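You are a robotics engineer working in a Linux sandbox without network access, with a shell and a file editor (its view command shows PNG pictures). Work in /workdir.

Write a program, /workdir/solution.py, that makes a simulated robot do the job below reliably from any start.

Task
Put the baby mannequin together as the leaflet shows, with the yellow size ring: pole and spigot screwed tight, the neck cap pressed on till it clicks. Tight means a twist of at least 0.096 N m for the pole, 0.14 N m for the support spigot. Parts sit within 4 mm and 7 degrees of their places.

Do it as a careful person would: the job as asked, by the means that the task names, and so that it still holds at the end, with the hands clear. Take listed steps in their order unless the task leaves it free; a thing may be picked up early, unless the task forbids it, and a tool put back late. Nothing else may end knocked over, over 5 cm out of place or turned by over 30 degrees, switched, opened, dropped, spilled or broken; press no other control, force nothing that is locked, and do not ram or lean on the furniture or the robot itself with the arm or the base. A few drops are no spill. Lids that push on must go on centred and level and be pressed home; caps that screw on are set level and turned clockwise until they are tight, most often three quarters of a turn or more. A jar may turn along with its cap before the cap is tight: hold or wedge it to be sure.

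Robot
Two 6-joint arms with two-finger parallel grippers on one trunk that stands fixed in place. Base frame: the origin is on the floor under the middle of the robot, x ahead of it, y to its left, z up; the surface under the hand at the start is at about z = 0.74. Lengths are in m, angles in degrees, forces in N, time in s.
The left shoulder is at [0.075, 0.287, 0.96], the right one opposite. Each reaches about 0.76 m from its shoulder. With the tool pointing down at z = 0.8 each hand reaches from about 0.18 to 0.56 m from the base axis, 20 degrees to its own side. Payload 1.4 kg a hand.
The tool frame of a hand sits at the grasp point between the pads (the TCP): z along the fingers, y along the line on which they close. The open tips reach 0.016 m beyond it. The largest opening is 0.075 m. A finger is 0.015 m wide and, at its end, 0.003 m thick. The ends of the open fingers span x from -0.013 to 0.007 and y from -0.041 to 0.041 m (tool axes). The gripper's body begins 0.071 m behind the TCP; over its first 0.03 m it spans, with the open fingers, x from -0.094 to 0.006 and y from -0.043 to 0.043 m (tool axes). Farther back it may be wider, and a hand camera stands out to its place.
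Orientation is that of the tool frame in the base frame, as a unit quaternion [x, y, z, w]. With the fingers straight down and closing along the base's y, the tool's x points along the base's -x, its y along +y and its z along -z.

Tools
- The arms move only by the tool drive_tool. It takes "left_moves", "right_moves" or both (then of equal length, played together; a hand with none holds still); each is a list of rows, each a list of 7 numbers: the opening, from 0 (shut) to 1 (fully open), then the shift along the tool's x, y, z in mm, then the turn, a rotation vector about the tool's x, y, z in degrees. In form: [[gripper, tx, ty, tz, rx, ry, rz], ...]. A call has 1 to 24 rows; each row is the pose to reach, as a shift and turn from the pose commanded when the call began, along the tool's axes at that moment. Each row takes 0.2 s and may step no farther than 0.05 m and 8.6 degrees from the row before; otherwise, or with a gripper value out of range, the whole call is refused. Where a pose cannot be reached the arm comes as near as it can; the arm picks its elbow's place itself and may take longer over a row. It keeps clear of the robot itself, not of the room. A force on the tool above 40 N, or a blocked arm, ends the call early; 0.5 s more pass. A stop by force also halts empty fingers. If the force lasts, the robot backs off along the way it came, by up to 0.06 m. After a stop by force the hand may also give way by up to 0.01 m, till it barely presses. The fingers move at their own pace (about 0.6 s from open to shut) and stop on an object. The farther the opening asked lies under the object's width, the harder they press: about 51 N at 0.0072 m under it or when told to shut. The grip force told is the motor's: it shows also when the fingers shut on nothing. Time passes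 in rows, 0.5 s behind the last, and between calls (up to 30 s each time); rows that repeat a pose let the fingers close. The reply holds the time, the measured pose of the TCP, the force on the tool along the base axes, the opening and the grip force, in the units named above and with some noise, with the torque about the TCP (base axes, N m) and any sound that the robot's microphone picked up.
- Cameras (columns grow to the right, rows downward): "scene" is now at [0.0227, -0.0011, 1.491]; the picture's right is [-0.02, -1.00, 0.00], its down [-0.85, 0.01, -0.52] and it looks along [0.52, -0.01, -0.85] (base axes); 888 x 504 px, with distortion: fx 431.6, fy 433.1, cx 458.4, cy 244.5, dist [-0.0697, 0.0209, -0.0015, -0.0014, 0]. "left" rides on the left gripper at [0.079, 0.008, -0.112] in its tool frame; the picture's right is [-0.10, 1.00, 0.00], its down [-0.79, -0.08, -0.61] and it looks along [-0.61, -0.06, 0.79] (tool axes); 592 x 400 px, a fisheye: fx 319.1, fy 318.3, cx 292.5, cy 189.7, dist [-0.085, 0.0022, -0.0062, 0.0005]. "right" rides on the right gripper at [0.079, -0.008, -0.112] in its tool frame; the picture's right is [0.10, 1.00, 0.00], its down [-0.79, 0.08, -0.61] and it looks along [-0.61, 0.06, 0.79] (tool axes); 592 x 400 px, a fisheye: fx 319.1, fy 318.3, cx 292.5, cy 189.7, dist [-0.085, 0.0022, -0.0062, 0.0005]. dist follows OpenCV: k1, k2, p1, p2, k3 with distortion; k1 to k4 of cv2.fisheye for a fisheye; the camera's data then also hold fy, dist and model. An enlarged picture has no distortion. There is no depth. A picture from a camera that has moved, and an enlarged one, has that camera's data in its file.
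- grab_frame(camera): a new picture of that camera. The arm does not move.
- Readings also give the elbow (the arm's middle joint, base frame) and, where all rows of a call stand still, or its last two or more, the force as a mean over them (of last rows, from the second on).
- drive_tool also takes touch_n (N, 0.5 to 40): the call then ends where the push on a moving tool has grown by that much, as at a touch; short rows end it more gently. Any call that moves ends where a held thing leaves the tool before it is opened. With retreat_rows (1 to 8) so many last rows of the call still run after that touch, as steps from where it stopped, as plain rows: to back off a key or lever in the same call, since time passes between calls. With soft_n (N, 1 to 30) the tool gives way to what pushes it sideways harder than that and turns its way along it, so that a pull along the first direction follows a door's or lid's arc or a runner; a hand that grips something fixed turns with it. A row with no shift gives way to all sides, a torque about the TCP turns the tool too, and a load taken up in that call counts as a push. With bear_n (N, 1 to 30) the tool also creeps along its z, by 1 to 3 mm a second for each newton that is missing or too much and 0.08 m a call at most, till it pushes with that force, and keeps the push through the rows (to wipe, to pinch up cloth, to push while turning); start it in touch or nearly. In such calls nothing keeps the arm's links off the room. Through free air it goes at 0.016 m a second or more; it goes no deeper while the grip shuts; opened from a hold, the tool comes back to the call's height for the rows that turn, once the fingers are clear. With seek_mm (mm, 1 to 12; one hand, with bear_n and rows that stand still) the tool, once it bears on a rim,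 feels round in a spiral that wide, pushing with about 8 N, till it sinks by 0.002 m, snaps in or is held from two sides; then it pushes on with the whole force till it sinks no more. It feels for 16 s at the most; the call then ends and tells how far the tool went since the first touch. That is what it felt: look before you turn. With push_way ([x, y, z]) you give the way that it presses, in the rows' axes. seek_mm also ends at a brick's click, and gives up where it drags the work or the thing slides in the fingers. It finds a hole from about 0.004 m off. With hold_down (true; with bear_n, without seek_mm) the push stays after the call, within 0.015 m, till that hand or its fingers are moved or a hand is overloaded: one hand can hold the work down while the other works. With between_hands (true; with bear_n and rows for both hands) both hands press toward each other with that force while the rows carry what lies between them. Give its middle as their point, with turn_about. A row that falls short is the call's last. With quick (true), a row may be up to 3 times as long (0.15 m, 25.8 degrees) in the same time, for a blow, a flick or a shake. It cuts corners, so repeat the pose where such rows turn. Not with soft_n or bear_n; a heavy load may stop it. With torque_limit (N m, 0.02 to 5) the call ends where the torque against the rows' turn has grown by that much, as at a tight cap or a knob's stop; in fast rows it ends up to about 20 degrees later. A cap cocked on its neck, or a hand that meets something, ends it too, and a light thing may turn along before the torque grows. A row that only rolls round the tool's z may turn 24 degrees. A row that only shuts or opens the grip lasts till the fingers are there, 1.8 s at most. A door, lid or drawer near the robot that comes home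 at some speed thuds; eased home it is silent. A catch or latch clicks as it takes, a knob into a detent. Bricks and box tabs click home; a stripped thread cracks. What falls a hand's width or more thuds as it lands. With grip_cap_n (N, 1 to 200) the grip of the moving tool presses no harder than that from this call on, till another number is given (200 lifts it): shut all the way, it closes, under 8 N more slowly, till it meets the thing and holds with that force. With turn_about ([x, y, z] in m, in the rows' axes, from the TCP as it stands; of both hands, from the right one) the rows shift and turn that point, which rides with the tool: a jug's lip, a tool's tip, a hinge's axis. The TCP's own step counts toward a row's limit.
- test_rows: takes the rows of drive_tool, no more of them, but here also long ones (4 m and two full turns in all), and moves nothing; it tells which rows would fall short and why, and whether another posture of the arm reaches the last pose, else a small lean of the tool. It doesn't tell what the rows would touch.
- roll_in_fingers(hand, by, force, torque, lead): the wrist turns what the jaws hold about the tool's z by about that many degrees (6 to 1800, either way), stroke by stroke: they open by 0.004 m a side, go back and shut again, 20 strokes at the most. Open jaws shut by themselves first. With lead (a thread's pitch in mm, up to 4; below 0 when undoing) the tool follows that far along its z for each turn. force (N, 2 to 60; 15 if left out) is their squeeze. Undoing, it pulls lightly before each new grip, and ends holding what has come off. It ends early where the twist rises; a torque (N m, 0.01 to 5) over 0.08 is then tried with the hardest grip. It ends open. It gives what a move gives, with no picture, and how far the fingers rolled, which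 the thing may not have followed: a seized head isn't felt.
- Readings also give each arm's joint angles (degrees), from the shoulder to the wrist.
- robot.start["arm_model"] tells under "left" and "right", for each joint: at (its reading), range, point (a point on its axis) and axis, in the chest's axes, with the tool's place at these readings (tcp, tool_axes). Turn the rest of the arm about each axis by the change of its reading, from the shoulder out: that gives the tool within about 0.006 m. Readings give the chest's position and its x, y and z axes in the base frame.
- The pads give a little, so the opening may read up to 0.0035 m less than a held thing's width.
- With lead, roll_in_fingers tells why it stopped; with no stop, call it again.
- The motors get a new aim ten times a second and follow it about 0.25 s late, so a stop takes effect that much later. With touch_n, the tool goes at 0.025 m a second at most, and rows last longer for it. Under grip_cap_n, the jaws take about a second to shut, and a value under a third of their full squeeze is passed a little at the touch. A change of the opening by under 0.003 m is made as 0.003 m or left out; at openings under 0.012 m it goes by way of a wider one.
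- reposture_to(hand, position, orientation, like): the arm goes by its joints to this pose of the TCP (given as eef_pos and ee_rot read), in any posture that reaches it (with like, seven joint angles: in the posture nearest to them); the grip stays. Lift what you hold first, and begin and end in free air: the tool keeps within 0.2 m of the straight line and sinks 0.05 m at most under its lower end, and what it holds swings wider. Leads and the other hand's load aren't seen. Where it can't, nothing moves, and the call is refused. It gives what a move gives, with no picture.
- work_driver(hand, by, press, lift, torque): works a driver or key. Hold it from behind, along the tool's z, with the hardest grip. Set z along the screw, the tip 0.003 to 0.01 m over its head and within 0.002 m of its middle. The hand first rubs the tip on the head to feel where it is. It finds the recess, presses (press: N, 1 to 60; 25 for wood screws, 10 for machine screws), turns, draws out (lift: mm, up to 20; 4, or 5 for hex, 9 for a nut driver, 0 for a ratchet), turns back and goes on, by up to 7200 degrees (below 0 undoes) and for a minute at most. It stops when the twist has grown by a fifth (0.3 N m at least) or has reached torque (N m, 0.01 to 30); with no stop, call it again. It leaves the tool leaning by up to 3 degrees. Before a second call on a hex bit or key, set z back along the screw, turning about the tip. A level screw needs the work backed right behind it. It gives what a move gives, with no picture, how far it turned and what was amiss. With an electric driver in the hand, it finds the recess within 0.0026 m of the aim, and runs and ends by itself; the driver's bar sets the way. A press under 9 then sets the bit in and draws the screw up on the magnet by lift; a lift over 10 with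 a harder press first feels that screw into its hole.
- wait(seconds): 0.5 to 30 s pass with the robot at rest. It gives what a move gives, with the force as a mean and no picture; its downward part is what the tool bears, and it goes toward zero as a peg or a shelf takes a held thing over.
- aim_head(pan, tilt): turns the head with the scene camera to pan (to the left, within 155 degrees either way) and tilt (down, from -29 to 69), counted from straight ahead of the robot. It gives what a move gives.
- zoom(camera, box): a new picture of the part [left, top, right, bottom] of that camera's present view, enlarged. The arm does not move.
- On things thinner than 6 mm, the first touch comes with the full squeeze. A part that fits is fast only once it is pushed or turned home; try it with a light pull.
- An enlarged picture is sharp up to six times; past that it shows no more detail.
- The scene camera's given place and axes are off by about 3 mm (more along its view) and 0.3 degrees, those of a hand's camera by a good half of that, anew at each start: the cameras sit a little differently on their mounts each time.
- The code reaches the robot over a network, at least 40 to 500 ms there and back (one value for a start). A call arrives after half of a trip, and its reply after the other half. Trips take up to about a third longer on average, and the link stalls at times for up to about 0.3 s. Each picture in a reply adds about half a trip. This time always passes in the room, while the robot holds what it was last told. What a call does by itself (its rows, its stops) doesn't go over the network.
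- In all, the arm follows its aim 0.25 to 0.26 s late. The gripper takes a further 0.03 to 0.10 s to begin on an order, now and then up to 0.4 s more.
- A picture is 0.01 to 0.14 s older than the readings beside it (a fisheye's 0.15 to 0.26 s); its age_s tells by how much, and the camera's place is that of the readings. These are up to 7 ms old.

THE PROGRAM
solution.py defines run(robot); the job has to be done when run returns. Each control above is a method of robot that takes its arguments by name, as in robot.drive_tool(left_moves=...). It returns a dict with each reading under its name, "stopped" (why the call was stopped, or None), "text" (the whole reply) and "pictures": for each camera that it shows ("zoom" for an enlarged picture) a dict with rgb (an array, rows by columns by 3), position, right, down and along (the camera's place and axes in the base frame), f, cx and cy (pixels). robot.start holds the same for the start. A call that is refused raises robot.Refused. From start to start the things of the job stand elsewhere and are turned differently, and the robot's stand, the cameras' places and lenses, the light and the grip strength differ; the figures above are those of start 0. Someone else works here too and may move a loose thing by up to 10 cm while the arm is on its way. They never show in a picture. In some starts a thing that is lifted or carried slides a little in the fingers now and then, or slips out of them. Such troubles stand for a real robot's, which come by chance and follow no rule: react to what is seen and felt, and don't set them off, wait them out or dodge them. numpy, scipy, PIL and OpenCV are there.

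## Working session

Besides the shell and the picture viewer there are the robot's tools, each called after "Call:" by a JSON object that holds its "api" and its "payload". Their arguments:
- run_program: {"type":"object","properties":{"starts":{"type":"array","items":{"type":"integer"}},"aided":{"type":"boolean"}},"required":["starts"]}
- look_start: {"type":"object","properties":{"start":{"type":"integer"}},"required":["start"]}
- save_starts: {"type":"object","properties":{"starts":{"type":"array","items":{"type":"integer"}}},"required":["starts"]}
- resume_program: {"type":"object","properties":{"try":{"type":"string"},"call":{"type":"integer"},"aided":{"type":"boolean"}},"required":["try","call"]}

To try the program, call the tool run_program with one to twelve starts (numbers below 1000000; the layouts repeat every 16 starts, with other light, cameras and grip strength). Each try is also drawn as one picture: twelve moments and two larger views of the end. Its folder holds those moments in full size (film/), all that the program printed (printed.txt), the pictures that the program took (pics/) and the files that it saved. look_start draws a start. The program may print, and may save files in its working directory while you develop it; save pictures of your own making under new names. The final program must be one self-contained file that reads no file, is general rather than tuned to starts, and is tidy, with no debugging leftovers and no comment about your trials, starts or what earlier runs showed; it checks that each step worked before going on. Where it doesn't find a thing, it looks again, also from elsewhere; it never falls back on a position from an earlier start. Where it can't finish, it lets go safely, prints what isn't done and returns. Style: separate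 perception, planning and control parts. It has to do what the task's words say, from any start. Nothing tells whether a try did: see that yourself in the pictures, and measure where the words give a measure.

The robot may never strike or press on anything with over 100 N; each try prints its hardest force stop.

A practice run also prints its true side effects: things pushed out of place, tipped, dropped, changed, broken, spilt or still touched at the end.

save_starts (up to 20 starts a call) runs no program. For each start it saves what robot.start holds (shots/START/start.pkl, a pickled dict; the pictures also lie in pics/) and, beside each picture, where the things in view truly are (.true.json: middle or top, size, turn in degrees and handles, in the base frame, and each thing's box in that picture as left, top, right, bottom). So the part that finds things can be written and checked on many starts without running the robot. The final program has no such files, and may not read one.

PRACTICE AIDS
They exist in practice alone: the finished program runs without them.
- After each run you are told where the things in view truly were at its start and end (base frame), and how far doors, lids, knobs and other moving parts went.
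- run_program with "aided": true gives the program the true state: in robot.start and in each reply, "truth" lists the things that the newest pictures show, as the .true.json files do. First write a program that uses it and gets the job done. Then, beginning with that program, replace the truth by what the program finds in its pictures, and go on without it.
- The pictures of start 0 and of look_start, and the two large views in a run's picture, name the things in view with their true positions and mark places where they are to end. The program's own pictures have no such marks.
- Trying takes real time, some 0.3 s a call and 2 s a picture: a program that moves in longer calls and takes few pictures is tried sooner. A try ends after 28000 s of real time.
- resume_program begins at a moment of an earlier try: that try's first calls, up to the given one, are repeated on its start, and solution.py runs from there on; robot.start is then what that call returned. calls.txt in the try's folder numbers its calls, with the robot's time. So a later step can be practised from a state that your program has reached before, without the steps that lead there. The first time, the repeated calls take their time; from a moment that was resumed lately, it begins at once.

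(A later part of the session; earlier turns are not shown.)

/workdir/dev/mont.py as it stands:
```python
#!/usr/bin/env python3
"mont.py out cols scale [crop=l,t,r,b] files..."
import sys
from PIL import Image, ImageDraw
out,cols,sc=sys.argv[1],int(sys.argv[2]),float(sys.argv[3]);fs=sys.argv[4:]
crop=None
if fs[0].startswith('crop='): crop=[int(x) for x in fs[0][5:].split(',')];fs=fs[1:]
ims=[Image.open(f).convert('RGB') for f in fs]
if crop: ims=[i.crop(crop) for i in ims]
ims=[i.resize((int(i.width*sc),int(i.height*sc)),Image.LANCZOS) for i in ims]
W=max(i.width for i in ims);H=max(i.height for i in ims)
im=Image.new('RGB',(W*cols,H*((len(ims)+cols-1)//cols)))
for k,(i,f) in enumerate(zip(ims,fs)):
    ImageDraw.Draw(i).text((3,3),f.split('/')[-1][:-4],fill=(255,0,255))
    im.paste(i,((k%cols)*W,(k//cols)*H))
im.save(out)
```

```bash
cd /workdir && cat dev/harness.py dev/build.sh dev/lib.py dev/brute.py
```

```text
# ---------------------------------------------------------------- dev harness
import pickle, os, time, sys, traceback
from PIL import Image
np.set_printoptions(precision=2, suppress=True, linewidth=170)
NAMES={'mannequin foot':'foot','cover ring':'cover','yellow size ring':'yellow','hip piece':'hip','waist piece':'waist','chest piece':'chest','neck piece':'neck','mannequin arm':'arm','pole':'pole','support spigot':'spigot','neck cap':'cap','peg board':'board','arm holder':'holder','blue size ring':'blue'}
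_out=open('out.txt','w');_print=print;START=int(os.getcwd().split('start')[-1]) if 'start' in os.getcwd() else -1
def _r(x): return round(float(x),2) if isinstance(x,(float,np.floating)) else type(x)(_r(y) for y in x) if isinstance(x,(list,tuple)) else x
def note(*a): _print(*[_r(x) for x in a],file=_out,flush=True)
def print(*a):
    note('PRINT',*a)
    if a[0].startswith(('Not done','The mannequin is','Cannot')): _print(*a)
class Spy:
    def __init__(s,robot): s.r=robot;s.start=robot.start;s.Refused=robot.Refused;s.n=0;s.troubles=0;s.log=[];s.truth=robot.start.get('truth');s.last=robot.start;s.spent={};s.t0=time.time();s.time=0
    def __getattr__(s,k):
        def f(**a):
            t=time.time();r=getattr(s.r,k)(**a);s.n+=1;s.last=r;u=s.spent.setdefault(k,[0,0]);u[0]+=1;u[1]+=time.time()-t;s.time=r.get('time',s.time)
            if r.get('truth') and r.get('pictures'): s.truth=r['truth']+[t for t in s.truth or [] if t['name'] not in [u['name'] for u in r['truth']]]
            s.log.append((s.n,k,a,{x:y for x,y in r.items() if x not in('pictures','truth')}));return r
        return f
_vi=View.__init__
def _keep(self,picture,*a): _vi(self,picture,*a);self.rgb=picture['rgb']
View.__init__=_keep
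def rgb_of(v):
    w,b,g=cv2.split(v.tones)[:3];m=b-g/3;return (np.exp(cv2.merge([m+w/2,m+g,m-w/2]))-10).clip(0,255).astype(np.uint8)
def draw(view,fit=None,bodies=()):
    big=view.rgb.shape[:2]!=view.tones.shape[:2];img=rgb_of(view) if big else view.rgb.copy()
    es=[e for e in fit.edges if e.view is view] if fit else [Edges(view,b,list(bodies),.002,300) for b in bodies]
    for e in es:
        if not e.count: continue
        P=view.project(apply(e.body.world(),e.local));fo=e.found if fit else np.ones(len(P))
        for p,f in zip(P,fo): cv2.circle(img,tuple(int(x) for x in p*16),14,(0,255,0) if f>.4 else (255,0,0),-1,cv2.LINE_AA,4)
    return img
def sheet(name,imgs):
    im=Image.new('RGB',(sum(i.shape[1] for i in imgs),max(i.shape[0] for i in imgs)));x=0
    for i in imgs: im.paste(Image.fromarray(i),(x,0));x+=i.shape[1]
    im.save(name+'.jpg',quality=85)
def truth(cell,b):
    ts=[t for t in cell.robot.truth or [] if NAMES.get(t['name'])==b.name]
    if not ts: return f'<{b.name} {np.round(b.middle()*1e3).astype(int)} t{np.degrees(angle(b.world()[:3,2],UP)):.0f}>'
    t=min(ts,key=lambda t:norm(t['centre']-b.middle()))
    return f"<{b.name} {np.round(np.array(t['centre'])*1e3).astype(int)} y{t['yaw']:.0f} t{t['tilt']} err {np.round((b.middle()-t['centre'])/MM,1)} t{np.degrees(angle(b.world()[:3,2],UP)):.0f}>"
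def mark(body,*a): body.marks=a
def report(cell,views,sought,hands,sg,scale):
    bad,priors,fit=sg.denied,sg.priors,sg.fit
    if hands or bad or scale:
        moved={id(p.frame):p.miss() for p in priors}
        note(f'    @{cell.robot.n} look{"*" if scale else ""}{" DENIED" if bad else ""} all {fit.support()[0]:.2f}',*[f'{h.name[0]}{norm(moved[id(h.tool)][:3])/MM:.1f}' for h in hands],
             *[f"{b.name} {[round(float(fit.support(b,v)[0]),2) for v in views]} n{fit.support(b)[1]:.0f} d{norm(moved[id(b)][:3])/MM:.1f}/{norm(moved[id(b)][3:])/DEG:.1f} {truth(cell,b)}" for b in sought])
        sheet(f'{cell.robot.n:04d}_{"_".join(b.name for b in sought)}{"_wide" if scale else ""}',[draw(v,fit) for v in views])
def heard(r):
    s=' | '.join(l for l in r['text'].split('\n') if not any(l.startswith(k) for k in("stops so far","left_","right_",'chest','head','time','truth','left joints','right joints')))[:400]
    if s.strip(): note('    HEARD',s)
def gaps(ins,what):
    g=ins.gap()/MM;note(f'  @{ins.cell.robot.n} {what}',np.array([g@ins.side,g@ins.across,g[2]]),f'of {ins.joint.travel/MM:.0f}',ins.hand.force)
def planned(cell,body,plan):
    note(f'plan {body.name} @{cell.robot.n} cpu{time.process_time():.0f}',plan.cost,[f'{h.hand.name[0]} w{h.width/MM:.0f} t{np.degrees(angle((body.world()@h.T)[:3,2],-UP)):.0f}' for h in plan.holds],plan.final,plan.goal is not None and (plan.goal[:3,3]/MM).astype(int))
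def save_state(job,name):
    c=job.cell;fr={id(h.tool):h.name for h in c.hands};fr.update({id(b):i for i,b in enumerate(c.things)})
    d=dict(n=c.robot.n,head=c.head.T,things=[(b.name,b.T,b.spread,fr.get(id(b.parent)),b in job.tight) for b in c.things],table={k:v for k,v in vars(c.table).items() if k!='points'},tried=[(h.name,T) for h,T in job.planner.tried],
      hands=[({k:getattr(h,k) for k in('errors','covariance','lash','mount','q','width')},fr.get(id(h.load)),{k:v for k,v in vars(job.handling.drives[h]).items() if k not in('cell','hand')}) for h in c.hands])
    pickle.dump(d,open(name+'.pkl','wb'))
def stage(job,step):
    r=job.cell.robot;name=step if isinstance(step,str) else f'{step[0]}{step[1]}'
    if name=='trouble': note(*traceback.format_exc().split('\n')[-12:-1:2])
    note(f'===== {name} @{r.n} sim {r.time:.0f} real {time.time()-r.t0:.0f} cpu {time.process_time():.0f}');save_state(job,f'state_{r.n:04d}_{name}')
    r.troubles+=name=='trouble'
    if r.troubles>MAX_TROUBLES or time.time()-r.t0>MAX_MINUTES*60: raise Enough()
class Enough(Exception): pass
MAX_TROUBLES,MAX_MINUTES=7,75
def restore(job,d,now=None):
    c=job.cell;c.head=Frame(d['head']);c.things=[Body(n,SHAPES[n],T) for n,T,*_ in d['things']];c.table=t=Table.__new__(Table);vars(t).update(d['table'])
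    t.points=np.dstack([np.moveaxis(np.indices(t.SIZE),0,-1)*t.CELL+t.CORNER,np.full(t.SIZE,TABLE_Z)])
    fr={h.name:h.tool for h in c.hands};fr.update(dict(enumerate(c.things)))
    for b,(_,_,sp,par,tight) in zip(c.things,d['things']): b.spread=sp;b.parent=fr.get(par);job.tight+=[b]*tight
    job.planner.tried=[(c.hands[HANDS.index(n)],T) for n,T in d['tried']]
    for h,(v,load,dr) in zip(c.hands,d['hands']):
        vars(h).update(v);h.load=fr.get(load);vars(job.handling.drives[h]).update(dr);h._place()
        if now: h.read(now)
def finish(r):
    pickle.dump(r.log,open('log.pkl','wb'));import resource
    note('END sim',r.time,'real',round(time.time()-r.t0),'cpu',round(time.process_time()),'MB',resource.getrusage(0).ru_maxrss//1024,{k:(n,round(t)) for k,(n,t) in r.spent.items()})
_run=run;RESUME=None
def run(robot):
    spy=Spy(robot)
    if RESUME:
        d=pickle.load(open(RESUME,'rb'));now=spy.start;spy.start=pickle.load(open(os.path.dirname(RESUME)+'/start.pkl','rb'));spy.n=d['n'];Assembly.survey=lambda job: restore(job,d,now)
    pickle.dump(spy.start,open('start.pkl','wb'))
    try: _run(spy)
    except Enough: note('ABORTED');_print('ABORTED')
    except Exception as e: note(traceback.format_exc());_print('CRASH',repr(e))
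    finally: finish(spy)
#!/bin/bash
# dev/build.sh [experiment.py]: solution.py = src + harness (+ experiment);  dev/build.sh final: src without the dev lines
cd /workdir
if [ "$1" = final ]; then cat src/*.py | grep -v -E '^\s*(note|report|mark|heard|gaps|planned|stage)\(' > solution.py
else cat src/*.py dev/harness.py $1 > solution.py; fi
python -c "import ast;ast.parse(open('solution.py').read())"
import glob,os,pickle,json,time,sys
import numpy as np
from PIL import Image
np.set_printoptions(precision=3,suppress=True,linewidth=170)
for _f in sorted(glob.glob('/workdir/src/*.py')): exec(compile(open(_f).read(),_f,'exec'))
def loadpic(path):
    p=json.load(open(path[:-4]+'.json'));p={k:(np.array(v) if isinstance(v,list) else v) for k,v in p.items()}
    p['rgb']=np.array(Image.open(path).convert('RGB'));return p
def mkview(p,*a):
    v=View(p,*a);v.rgb=p['rgb'];return v
def draw(view,bodies,fit=None,scale=1,crop=None,scenery=()):
    img=cv2.resize(view.rgb,None,fx=scale,fy=scale,interpolation=cv2.INTER_CUBIC);allp=[]
    for b in bodies:
        es=[e for e in fit.edges if e.view is view and e.body is b] if fit else [Edges(view,b,list(bodies)+list(scenery),.002,300)]
        for e in es:
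            if not e.count: continue
            P=view.project(apply(b.world(),e.local));allp.append(P);fo=e.found if fit else np.ones(len(P))
            for p,f in zip(P,fo): cv2.circle(img,tuple(int(x) for x in ((p+.5)*scale-.5)*16),14,(0,255,0) if f>.4 else (255,0,0),-1,cv2.LINE_AA,4)
    if crop and allp:
        P=np.concatenate(allp);c=(P.min(0)+P.max(0))/2*scale
        img=cv2.getRectSubPix(img,crop,(float(int(c[0])),float(int(c[1]))))
    return img
def grid(imgs,cols,path='/tmp/a.png'):
    W=max(i.shape[1] for i in imgs);H=max(i.shape[0] for i in imgs)
    im=Image.new('RGB',(W*cols,H*((len(imgs)+cols-1)//cols)))
    for k,i in enumerate(imgs): im.paste(Image.fromarray(i),((k%cols)*W,(k//cols)*H))
    im.save(path)
NAMES={'mannequin foot':'foot','cover ring':'cover','yellow size ring':'yellow','hip piece':'hip','waist piece':'waist','chest piece':'chest','neck piece':'neck','mannequin arm':'arm','pole':'pole','support spigot':'spigot','neck cap':'cap','peg board':'board','arm holder':'holder','blue size ring':'blue'}
class Fake:
    def __init__(s,start): s.start=start
def note(*a): print(*a)
def layout_truth(s):
    out=[]
    for f in glob.glob(f'/workdir/shots/{s}/pics/*.true.json'):
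        d=json.load(open(f))
        for t in (d if isinstance(d,list) else d['things']):
            if t['name'] in NAMES and not any(o['name']==t['name'] and o['centre']==t['centre'] for o in out): out.append(t)
    return out
def fake_cell(s,rng):
    c=Cell(Fake(pickle.load(open(f'/workdir/shots/{s}/start.pkl','rb'))))
    for t in layout_truth(s):
        n=NAMES[t['name']]
        if n=='arm': rest=RESTS[n][0 if t['tilt']>101 else 6 if t['tilt']<80 else rng.choice([3,9])];yaw=rng.uniform(0,6.3)
        elif n in('pole','spigot'): rest=RESTS[n][0];yaw=rng.uniform(0,6.3)
        else: rest=RESTS[n][0];yaw=t['yaw']*DEG
        c.things.append(Body(n,SHAPES[n],pose(rot(UP*yaw),(*t['centre'][:2],0))@rest))
    return c
SURVEYS={int(d.split('start')[1]):d for d in glob.glob('/workdir/runs/02[89]_start*')}
def load_survey(n):
    s=pickle.load(open(SURVEYS[n]+'/survey.pkl','rb'));s['start']=pickle.load(open(SURVEYS[n]+'/start.pkl','rb'));return s
VOL=np.array(list(itertools.product((.24,.85),(-.58,.7),(.74,.88))))
def scene_view(s):
    v=View(s['frame']['pictures']['scene']);v.sharpen(VOL,[t['pictures']['zoom'] for t in s['tiles']]);v.rgb=rgb_of(v);return v
def err(b,tr):
    ts=[t for t in tr if NAMES[t['name']]==b.name]
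    if not ts: return '-'
    t=min(ts,key=lambda t:norm(t['centre']-b.middle()));e=(b.middle()-t['centre'])/MM;w=SYMMETRY.get(b.name,0)
    return f"e{norm(e[:2]):.0f},{e[2]:.0f} t{np.degrees(angle(b.world()[:3,2],UP))-t['tilt']:.0f}"+(f" y{np.degrees(wrap(yaw_of(b.world())-t['yaw']*DEG,2*np.pi/w)):.0f}" if w else '')
def offline_cell(s):
    c=Cell(Fake(s['start']))
    for h in c.hands: h.read(s['parked'])
    v=scene_view(s);v.screens=[Body(b.name,b.shape,b.world()) for h in c.hands for b in h.bodies()];return c,v
def rgb_of(v):
    w,b,g=cv2.split(v.tones)[:3];m=b-g/3;return (np.exp(cv2.merge([m+w/2,m+g,m-w/2]))-10).clip(0,255).astype(np.uint8)
class Replay:
    def __init__(s,d): s.d=d;s.start=d['start'];s.pic={'scene':d['frame']}
    def grab_frame(s,camera): return s.pic[camera]
def offline_survey(n,hands=True):
    s=load_survey(n);r=Replay(s);c=Cell(r)
    for h in c.hands: h.read(s['parked'])
    def overview():
        v=c.view();v.sharpen(c.WORKPLACE,[t['pictures']['zoom'] for t in s['tiles']]);v.rgb=rgb_of(v);return v
    c.overview=overview;views=[c.survey()];c.first=list(c.things)
    if hands:
        for h in c.hands:
            mounted=False
            for name,reading,f in s['hands']:
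                if name!=h.name: continue
                for x in c.hands: x.read(reading)
                r.pic[name]=f;mounted=mounted or c.find_mount(h);v=c.locate(h)
                if v: v.rgb=f['pictures'][name]['rgb'];views.append(v)
            for x in c.hands: x.read(s['parked'])
    return c,views
def brief(bodies,tr,every=False):
    msg=''
    for b in bodies:
        e=err(b,tr);nums=[abs(float(x)) for x in __import__('re').findall(r'-?\d+',e)]
        if every or b.name in LYING or b.marks[0]<.6 or b.marks[1]<.4 or (nums and (nums[0]>12 or max(nums[1:])>3)): msg+=f' | {b.name} {" ".join(str(int(100*m)) for m in b.marks)} {e}'
    return msg+f' ({len(bodies)})'
def known_cell(L):
    things,table,hands,head=pickle.load(open(f'/workdir/dev/known/{L}.pkl','rb'));s=load_survey(32+L);c=Cell(Fake(s['start']))
    c.things=[Body(n,SHAPES[n],T) for n,T in things];c.head=Frame(head);c.table=t=Table.__new__(Table);vars(t).update(table)
    t.points=np.dstack([np.moveaxis(np.indices(t.SIZE),0,-1)*t.CELL+t.CORNER,np.full(t.SIZE,TABLE_Z)])
    for b in c.things: b.surface()
    for h,(e,m) in zip(c.hands,hands): h.errors,h.mount=e,m;h.read(s['parked'])
    return c
_h=open('/workdir/dev/harness.py').read()
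exec(_h[_h.index('def truth('):_h.index('def finish(')])
def report(*a): pass
class Quiet:
    n=0;truth=None;time=0;Refused=Exception
    def __init__(s,start): s.start=start
Fake.truth=Replay.truth=None
def state(path):
    path=glob.glob('/workdir/runs/'+path+'*.pkl')[0]
    job=Assembly(Quiet(pickle.load(open(os.path.dirname(path)+'/start.pkl','rb'))));restore(job,pickle.load(open(path,'rb')));return job
def corpus(pat='*'):
    return [s for f in sorted(glob.glob(f'/workdir/dev/corpus/{pat}.pkl')) for s in pickle.load(open(f,'rb'))]
_starts={}
def snap_cell(s):
    if s['run'] not in _starts: _starts[s['run']]=pickle.load(open(f"/workdir/runs/{s['run']}/start.pkl",'rb'))
    c=Cell(Quiet(_starts[s['run']]));c.head=Frame(s['head']);c.things=[Body(n,SHAPES[n],T) for n,T,*_ in s['things']]
    fr={h.name:h.tool for h in c.hands};fr.update(dict(enumerate(c.things)));fr['head']=c.head
    for b,(_,_,sp,par) in zip(c.things,s['things']): b.spread=sp.copy();b.parent=fr.get(par)
    for h,(v,load) in zip(c.hands,s['hands']):
        vars(h).update({k:(float(x) if k=='width' else x.copy()) for k,x in v.items()});h.load=fr.get(load);h._place()
    views=[]
    for f,T,par in s['views']:
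        v=mkview(loadpic(f),T,fr[par]);hand=next((h for h in c.hands if h.name==par),None)
        v.screens=[b for h in c.hands for b in h.bodies() if not(h is hand and (b is h.camera or b.name=='link'))];views.append(v)
    return c,views,[c.things[i] for i in s['sought']],[h for h in c.hands if h.name in s['with_hands']]
import sys;sys.path.insert(0,'/workdir/dev')
from lib import *
def brute(job,body,points,N=60000,opening=.06,without=()):
    pl=job.planner;rng=np.random.default_rng(0);W=body.world();axis=W[:3,2]
    for room in pl.rooms([body,*without]):
        h=room.hand;rad=body.middle()-h.base()[:3,3];az0=np.arctan2(rad[1],rad[0])
        az,tilt,roll=az0+rng.uniform(-1.6,1.6,N),rng.uniform(0,100*DEG,N),rng.uniform(-2.2,2.2,N)
        R=leaning(az,tilt)@rotations(UP,roll);k=rng.integers(len(points),size=N);P=apply(W,np.array(points)*MM)[k];depth=rng.uniform(3,13,N)*MM
        T=poses(R,P)@poses(np.eye(3),np.c_[np.full(N,MM),np.zeros(N),-depth])
        st=np.stack([T@shift(UP*-b) for b in Grasps.BACKS]+[shift(UP*.04)@T],1)
        act=h.rough(st);m=h.margin(act).min(1);ok=np.flatnonzero(m>2*DEG)
        low,gap=(a.min(1) for a in room.gaps(act[ok],tool_balls(opening)))
        own=Room(h,room.table,[body]).gaps(act[ok,:3],tool_balls(opening))[1].min(1)
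        mis=np.degrees(np.arcsin(np.abs(R[ok,:,1]@axis)))
        good=(low>.5*MM)&(gap>1.5*MM)&(own>MM)
        print(h.name,'r',norm(rad[:2]).round(3),'reach',len(ok),'table',(low>.5*MM).sum(),'room',((low>.5*MM)&(gap>1.5*MM)).sum(),'all',good.sum())
        idx=np.flatnonzero(good);idx=idx[np.argsort(mis[idx])]
        for i in idx[::max(1,len(idx)//12)][:12]:
            j=ok[i];print('  pt',points[k[j]],'az %.0f tilt %.0f roll %.0f depth %.0f margin %.0f gap %.1f own %.1f mis %.0f toaxis %.0f'%((az[j]-az0)/DEG,tilt[j]/DEG,roll[j]/DEG,depth[j]/MM,m[j]/DEG,gap[i]/MM,own[i]/MM,mis[i],angle(R[j,:,2],-axis)/DEG), 'y in part',(R[j,:,1]@W[:3,:3]).round(2))
if __name__=='__main__':
    job=state('035_start88/state_0880');b=[b for b in job.cell.named('arm') if b.parent is None][0];print(b.world())
    brute(job,b,[(27,0,25),(29,0,17),(31,0,0),(37,0,-20),(42,0,-40),(50,0,-70)],opening=.07)
    job=state('035_start94/state_0278');b=job.cell.named('spigot')[0];print(b.world())
    brute(job,b,[(0,0,10),(0,0,20),(0,0,30),(0,0,40)],opening=.05)
    brute(job,b,[(0,0,10),(0,0,20),(0,0,30),(0,0,40)],opening=.05,without=job.cell.named('arm')+job.cell.named('waist'))
```

```bash
cd /workdir && grep -n -E '=====|PRINT|plan |reconsider|seek' runs/035_start86/out.txt | head -50 | cut -c1-260; cat dev/show.sh; ls dev/corpus | head -40
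```

```text
1:  seek 1 ['<yellow [670 143 749] y118 t0 err [ 1.3 -1.4  0. ] t0>', '<arm [ 604 -348  763] y47 t99 err [ 0.4 -3.8  2. ] t98>', '<neck [ 440 -269  761] y156 t0 err [ 1.4 -4.   0.5] t0>', '<cap [ 407 -383  753] y-104 t0 err [ 1.3 -3.9  0.4] t0>', '<blue [ 472 
10:  seek 9 ['<arm [ 687 -122  763] y-123 t91 err [ 2.7 -2.4  1.1] t91>', '<pole [385  15 749] y162 t90 err [ 0.3 -0.4  3.4] t84>', '<spigot [402 -57 765] y106 t96 err [ 0.6 -2.5 -0.6] t95>', '<arm [ 604 -348  763] y47 t99 err [ 1.5 -4.5  1.8] t98>']
11:===== cover1 @41 sim 86 real 277 cpu 46
12:plan foot @46 cpu46 0.11 ['l w24 t15'] True [398 162 741]
18:plan foot @57 cpu49 0.0 ['l w25 t15'] True [398 162 741]
23:plan cover @69 cpu53 2.65 ['l w54 t30'] True [395 163 750]
29:plan cover @86 cpu55 1.89 ['l w55 t32'] True [395 163 750]
44:===== pole1 @109 sim 224 real 479 cpu 62
45:plan pole @116 cpu64 0.38 ['l w18 t35'] True [395 163 767]
47:  reconsider [0.0, 0.0, 0.0, 0.0, 0.0, 0.0, 0.0, 0.0, 0.0, 0.0, 0.0, 0.0, 0.0] 0.0 [0.0] <pole [385  15 749] y162 t90 err [-0.9 -0.6  3.3] t84> <pole [385  15 749] y162 t90 err [ 0.  -2.   5.1] t81>
56:plan pole @133 cpu73 0.52 ['l w19 t32'] True [395 163 767]
105:PRINT The pole: the pole does not go on.
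107:===== trouble @248 sim 440 real 808 cpu 88
111:===== pole1 @262 sim 472 real 850 cpu 91
112:plan pole @267 cpu92 0.21 ['l w18 t46'] True [394 164 767]
114:  reconsider [-0.0, -0.0, 0.0, 0.0, 0.0, 0.0, 0.0, 0.0, 0.0, 0.0, 0.0, 0.0, 0.0, 0.0] 0.0 [] <pole [349 -94 749] y-150 t90 err [-8.2  6.2  2. ] t91> <pole [349 -94 749] y-150 t90 err [-4.7  7.6  0.1] t90>
121:plan pole @281 cpu97 0.18 ['l w19 t45'] True [394 164 767]
169:PRINT The pole: the pole does not go on.
171:===== trouble @415 sim 705 real 1201 cpu 115
175:===== pole1 @429 sim 740 real 1243 cpu 120
176:plan pole @434 cpu121 0.31 ['r w18 t33'] True [394 164 767]
178:  reconsider [0.38, 0.0, 0.61, 0.33, 0.19, 0.11, 0.0, 0.11, 0.0, 0.0] 0.81 [0.38, 0.33] <pole [ 368 -191  749] y-150 t90 err [-4.6  6.8  2.1] t93> <pole [ 368 -191  749] y-150 t90 err [ 0.  -3.4  0.8] t89>
179:plan pole @439 cpu123 3.62 ['r w18 t24'] True [394 164 767]
181:  reconsider [0.42, 0.14, 0.38, 0.18, 0.13, 0.12, 0.09, 0.1, 0.1, 0.05] 0.65 [0.42, 0.38] <pole [ 368 -191  749] y-150 t90 err [ 0.  -3.4  0.8] t89> <pole [ 368 -191  749] y-150 t90 err [-0.  -3.8  0.7] t90>
188:plan pole @461 cpu128 0.47 ['r w19 t25'] True [394 164 767]
222:===== yellow1 @586 sim 1068 real 1668 cpu 140
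225:plan yellow @592 cpu142 2.09 ['l w34 t45'] True [403 151 763]
231:plan yellow @606 cpu145 1.35 ['l w34 t45'] True [403 151 763]
251:===== spigot1 @632 sim 1154 real 1811 cpu 153
252:plan spigot @639 cpu156 3.55 ['l w27 t53'] True [404 152 823]
254:  reconsider [0.0, -0.0, 0.0, 0.0, 0.0, 0.0, 0.0, 0.0, 0.0, 0.0, 0.0, 0.0, 0.0, 0.0] 0.0 [0.0] <spigot [402 -57 765] y106 t96 err [ 1.  -2.9 -1.3] t98> <spigot [402 -57 765] y106 t96 err [ 0.9 -2.4 -0.8] t96>
260:plan spigot @654 cpu162 0.34 ['l w28 t52'] True [404 152 823]
293:===== hip1 @761 sim 1451 real 2266 cpu 175
296:plan hip @768 cpu177 0.28 ['l w50 t25'] True [395 146 798]
302:plan hip @779 cpu180 0.08 ['l w52 t25'] True [395 146 798]
318:===== waist1 @802 sim 1519 real 2371 cpu 184
319:plan waist @808 cpu185 0.43 ['l w50 t30'] True [395 147 908]
325:plan waist @820 cpu188 0.06 ['l w52 t30'] True [395 147 908]
341:===== chest1 @848 sim 1589 real 2478 cpu 193
342:plan chest @854 cpu194 0.97 ['l w30 t45'] True [394 147 979]
348:plan chest @871 cpu195 0.07 ['l w31 t47'] True [394 147 979]
369:===== arm1 @900 sim 1671 real 2595 cpu 200
371:plan arm @906 cpu203 3.95 ['r w42 t24', 'l w49 t106'] True [ 397  223 1031]
373:  reconsider [0.66, 0.0, 0.42, 0.67, 0.38, 0.65, 0.3, 0.37, 0.45, 0.19, 0.06, 0.07, 0.06, 0.06] 0.76 [0.66, 0.65] <arm [ 604 -348  763] y47 t99 err [ 0.4 -3.6  2. ] t98> <arm [ 604 -348  763] y47 t99 err [ 3.1 -5.2  2. ] t99>
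379:plan arm @918 cpu208 3.67 ['r w43 t25', 'l w49 t102'] True [ 397  223 1031]
390:plan arm @939 cpu213 0.57 ['l w50 t69'] True [ 397  223 1031]
417:===== arm2 @970 sim 1812 real 2824 cpu 223
418:plan arm @977 cpu236 inf [] False False
423:plan arm @995 cpu256 inf [] False False
428:plan arm @1013 cpu285 inf [] False False
#!/bin/bash
# dev/show.sh RUN_startS from to [all]: log lines between call numbers
python - "$@" <<'PY'
import sys,re
d,a,b=sys.argv[1],int(sys.argv[2]),int(sys.argv[3]);full=len(sys.argv)>4;n=0
for l in open(f'/workdir/runs/{d}/out.txt'):
    m=re.search(r'@(\d+)',l)
    if m: n=int(m.group(1))
    if a<=n<=b and 'stops so far' not in l[:26] and 'locate' not in l and (full or not re.match(r'    @\d+ look all',l)) and 'reconsider' not in l[:12] or a<=n<=b and full and 'reconsider' in l:
        l=re.sub(r' +',' ',l.rstrip());l=l.replace('[ ','[').replace(' ]',']')
        if 'File "' in l: l='  TB '+' '.join(re.findall(r'in (\w+)',l))
        if not full: l=re.sub(r' <foot [^>]*>','',l)
        print(l[:230])
PY
033_start64.pkl
033_start68.pkl
033_start69.pkl
033_start71.pkl
033_start73.pkl
033_start74.pkl
033_start75.pkl
033_start76.pkl
033_start77.pkl
033_start79.pkl
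```

```bash
cd /workdir && dev/show.sh 035_start86 116 175 all | cut -c1-200; ls runs/035_start86/*.jpg | sed -n 12,30p; cat dev/harvest.py
```

```text
plan pole @116 cpu64 0.38 ['l w18 t35'] True [395 163 767]
 @120 look all 0.75 l1.3
 reconsider [0.0, 0.0, 0.0, 0.0, 0.0, 0.0, 0.0, 0.0, 0.0, 0.0, 0.0, 0.0, 0.0] 0.0 [0.0] <pole [385 15 749] y162 t90 err [-0.9 -0.6 3.3] t84> <pole [385 15 749] y162 t90 err [0. -2. 5.1] t81>
 @121 look all 0.73 l0.1 pole [0.58, 0.56] n35 d4.3/4.7 <pole [385 15 749] y162 t90 err [0.1 -0.4 1.7] t80>
 @124 look DENIED all 0.69 l1.1 pole [0.31, 0.33] n17 d0.5/0.5 <pole [385 15 749] y162 t90 err [-0.2 -0.3 5.6] t80>
 @124 look* all 0.70 l1.1 pole [0.42, 0.37] n22 d3.8/2.7 <pole [385 15 749] y162 t90 err [1.6 -0.8 1.6] t81>
 trimmed [-0.39 -0.16 -0.1 6.07 -0.53 -0.36]
 width 16.8 18.0 60.3
 @133 look DENIED all 0.65 l1.2 pole [0.34, 0.0, 0.17] n21 d1.3/0.6 <pole [386 20 789] y161 t90 err [2.1 0.5 6.3] t81>
 @133 look* all 0.66 l1.2 pole [0.44, 0.0, 0.27] n27 d2.9/3.6 <pole [386 20 789] y161 t90 err [1.4 0.7 4.7] t78>
 @133 look* all 0.70 l1.3 pole [0.69, 0.0, 0.39] n39 d7.2/1.3 <pole [386 20 789] y161 t90 err [4.2 5.8 -0.2] t91>
plan pole @133 cpu73 0.52 ['l w19 t32'] True [395 163 767]
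 @137 look all 0.75 l2.3 pole [0.67, 0.61, 0.0] n40 d2.5/1.2 <pole [393 166 815] y168 t179 err [0.2 -2.5 10.9] t1> foot [0.84, 0.75, 0.0] n177 d0.7/1.4 <foot [395 166 756] y-84 t0 err [-0. -2.9 1.] t0
 @137 look* all 0.76 l2.3 pole [0.66, 0.65, 0.0] n41 d2.9/1.2 <pole [393 166 815] y168 t179 err [0.1 -2.7 11.2] t1> foot [0.84, 0.76, 0.0] n176 d0.8/1.7 <foot [395 166 756] y-84 t0 err [-0.1 -2.9 1.] 
 @141 look all 0.76 l0.8 pole [0.71, 0.63] n42 d0.4/0.4 <pole [398 159 801] y168 t180 err [0.6 -2.4 12.2] t0> foot [0.84, 0.75] n160 d0.2/0.2 <foot [395 166 756] y-84 t0 err [0.1 -2.7 1.] t0>
 @141 look* all 0.76 l0.8 pole [0.69, 0.65] n43 d0.7/0.3 <pole [398 159 801] y168 t180 err [0.5 -2.5 12.5] t0> foot [0.84, 0.76] n160 d0.3/0.6 <foot [395 166 756] y-84 t0 err [0.1 -2.7 0.9] t0>
 @141 hover [-5.71 4.81 6.78] of 6 [0.2 -1.1 -1.9]
 @153 look all 0.76 l0.2 pole [0.68, 0.66] n41 d0.3/0.5 <pole [399 160 804] y168 t179 err [-0.1 -2.4 12.] t1> foot [0.85, 0.74] n166 d0.1/0.2 <foot [395 166 756] y-84 t0 err [-0. -2.8 0.9] t0>
 @153 look* all 0.76 l0.2 pole [0.67, 0.66] n41 d0.4/0.6 <pole [399 160 804] y168 t179 err [-0.1 -2.4 12.] t1> foot [0.85, 0.74] n166 d0.2/0.7 <foot [395 166 756] y-84 t0 err [-0.1 -2.9 0.9] t0>
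 @153 hover [-6.27 3.65 9.56] of 6 [0.9 -1.4 -1.6]
 @162 look all 0.75 l0.7 pole [0.66, 0.66] n40 d0.1/0.2 <pole [398 160 805] y168 t179 err [0.2 -2.7 11.7] t1> foot [0.83, 0.75] n164 d0.1/0.0 <foot [395 166 756] y-84 t0 err [-0. -2.7 0.9] t0>
 @162 look* all 0.75 l0.7 pole [0.66, 0.66] n41 d0.3/0.2 <pole [398 160 805] y168 t179 err [0.1 -2.7 11.7] t1> foot [0.84, 0.74] n166 d0.2/0.8 <foot [395 166 756] y-84 t0 err [-0.1 -2.7 0.8] t0>
 @162 hover [-5.61 4. 10.28] of 6 [-1. 1.6 -0.9]
 @171 lowered [-5.89 1.76 1.19] of 6 [1.3 -0.6 2.1]
 @175 look all 0.75 l0.6 pole [0.66, 0.65, 0.0] n41 d0.2/0.3 <pole [399 160 810] y167 t177 err [-0. -2.3 12.2] t2> foot [0.84, 0.74, 0.0] n159 d0.1/0.8 <foot [395 166 756] y-84 t0 err [-0. -2.8 0.9] t
 @175 look* all 0.75 l0.6 pole [0.66, 0.65, 0.0] n41 d0.2/0.4 <pole [399 160 810] y167 t177 err [-0. -2.3 12.1] t2> foot [0.83, 0.74, 0.0] n158 d0.1/0.9 <foot [395 166 756] y-84 t0 err [-0.1 -2.7 0.9]
runs/035_start86/0104_cover_foot.jpg
runs/035_start86/0109_cover_foot.jpg
runs/035_start86/0120_.jpg
runs/035_start86/0121_pole.jpg
runs/035_start86/0124_pole.jpg
runs/035_start86/0124_pole_wide.jpg
runs/035_start86/0133_pole.jpg
runs/035_start86/0133_pole_wide.jpg
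runs/035_start86/0137_pole_foot.jpg
runs/035_start86/0137_pole_foot_wide.jpg
runs/035_start86/0141_pole_foot.jpg
runs/035_start86/0141_pole_foot_wide.jpg
runs/035_start86/0153_pole_foot.jpg
runs/035_start86/0153_pole_foot_wide.jpg
runs/035_start86/0162_pole_foot.jpg
runs/035_start86/0162_pole_foot_wide.jpg
runs/035_start86/0175_pole_foot.jpg
runs/035_start86/0175_pole_foot_wide.jpg
runs/035_start86/0180_pole_foot.jpg
# replays a run offline with its own code and saves a snapshot before each Cell.sight / align call
import sys,os,pickle,json,glob,re,numpy as np
from PIL import Image
run=sys.argv[1];D=f'/workdir/runs/{run}';os.makedirs(f'/tmp/h/{run}',exist_ok=True);os.chdir(f'/tmp/h/{run}')
G={};exec(compile(open(D+'/solution.py').read(),'sol','exec'),G);globals().update({k:v for k,v in G.items() if not k.startswith('__') and k not in('run','print')})
LOG={n:(k,a,r) for n,k,a,r in pickle.load(open(D+'/log.pkl','rb'))}
LOOK={}
for l in open(D+'/out.txt'):
    m=re.match(r'\s+@(\d+) look',l)
    if m: LOOK.setdefault(int(m.group(1)),[]).append(l)
class Diverged(Exception): pass
FILES=dict(zip([n for n in LOG if LOG[n][0] in('zoom','grab_frame')],sorted(glob.glob(D+'/pics/*.png'),key=lambda f:int(os.path.basename(f).split('_')[0]))[3:]))
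def pic(n):
    f=FILES[n];p={k:(np.array(v) if isinstance(v,list) else v) for k,v in json.load(open(f[:-4]+'.json')).items()}
    p['rgb']=np.array(Image.open(f).convert('RGB'));p['file']=f;return f.split('_')[-1][:-4],p
class Rep:
    Refused=KeyError;truth=None;time=0;t0=0;troubles=-99
    def __init__(s,n): s.n=n;s.start=pickle.load(open(D+'/start.pkl','rb'))
    def __getattr__(s,k):
        def f(**a):
            s.n+=1
            if s.n not in LOG or LOG[s.n][0]!=k: raise Diverged(s.n)
            r=dict(LOG[s.n][2])
            if k in('zoom','grab_frame'): r['pictures']=dict([pic(s.n)])
            return r
        return f
vi=View.__init__
def init(self,p,*a): vi(self,p,*a);self.file=p.get('file')
View.__init__=init
G['sheet']=lambda *a:None;G['draw']=lambda *a:None;SNAP=[];seen={}
def snapshot(c,views,sought,hands,reach):
    fr={id(h.tool):h.name for h in c.hands};fr.update({id(b):i for i,b in enumerate(c.things)});fr[id(c.head)]='head'
    return dict(run=run,n=c.robot.n,head=c.head.T.copy(),things=[(b.name,b.T.copy(),b.spread.copy(),fr.get(id(b.parent))) for b in c.things],
      hands=[({k:np.copy(getattr(h,k)) for k in('errors','covariance','lash','mount','q','width')},fr.get(id(h.load))) for h in c.hands],
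      views=[(v.file,v.T.copy(),fr.get(id(v.parent))) for v in views],sought=[fr[id(b)] for b in sought],with_hands=[h.name for h in hands],reach=reach,caller=[sys._getframe(k).f_code.co_name for k in(2,3,4,5)])
def report(cell,views,sought,hands,sg,scale):
    if hands or sg.denied or scale:
        k=seen[cell.robot.n]=seen.get(cell.robot.n,-1)+1;ls=LOOK.get(cell.robot.n,[])
        if k<len(ls) and SNAP and SNAP[-1]['n']==cell.robot.n and 'truth' not in SNAP[-1]:
            m=re.findall(r'<(\w+) \[[^\]]*\] y(\S+) t(\d+) err \[([^\]]*)\]',ls[k])
            same=f'all {sg.fit.support()[0]:.2f}' in ls[k]
            if len(m)==len(sought) and same: SNAP[-1]['truth']=[(b.middle()-np.array(x[3].split(),float)*1e-3,float(x[1]),float(x[2])) for b,x in zip(sought,m)]
G['report']=report
s0=Cell.sight
def sight(c,views,sought,hands,reach):
    if hands: SNAP.append(snapshot(c,views,sought,hands,reach))
    return s0(c,views,sought,hands,reach)
Cell.sight=sight
for f in sorted(glob.glob(D+'/state_*.pkl')):
    if 'trouble' in f: continue
    d=pickle.load(open(f,'rb'));r=Rep(d['n']);job=Assembly(r);restore(job,d);name=f.split('_')[-1][:-4];seen[r.n]=99
    for h in job.cell.hands: h.squeeze=0
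    try: job.do(name[:-1],int(name[-1]))
    except Trouble:
        try: job.recover()
        except Diverged as e: print(run,name,'diverged in recover',e)
    except Diverged as e: print(run,name,'diverged',d['n'],e)
print(run,len(SNAP),sum('truth' in s for s in SNAP))
pickle.dump([s for s in SNAP if 'truth' in s],open(f'/workdir/dev/corpus/{run}.pkl','wb'))
```

```bash
cd /workdir && export OMP_NUM_THREADS=1 OPENBLAS_NUM_THREADS=1 && (for s in 81 82 83 84 86; do python dev/harvest.py 035_start$s; done > /tmp/h1.txt 2>&1 &  for s in 87 88 89 94 95; do python dev/harvest.py 035_start$s; done > /tmp/h2.txt 2>&1 &) ; python dev/mont.py /tmp/a.png 1 0.8 runs/035_start86/0124_pole.jpg runs/035_start86/0133_pole.jpg runs/035_start86/0137_pole_foot.jpg
```

```text
(no output)
```

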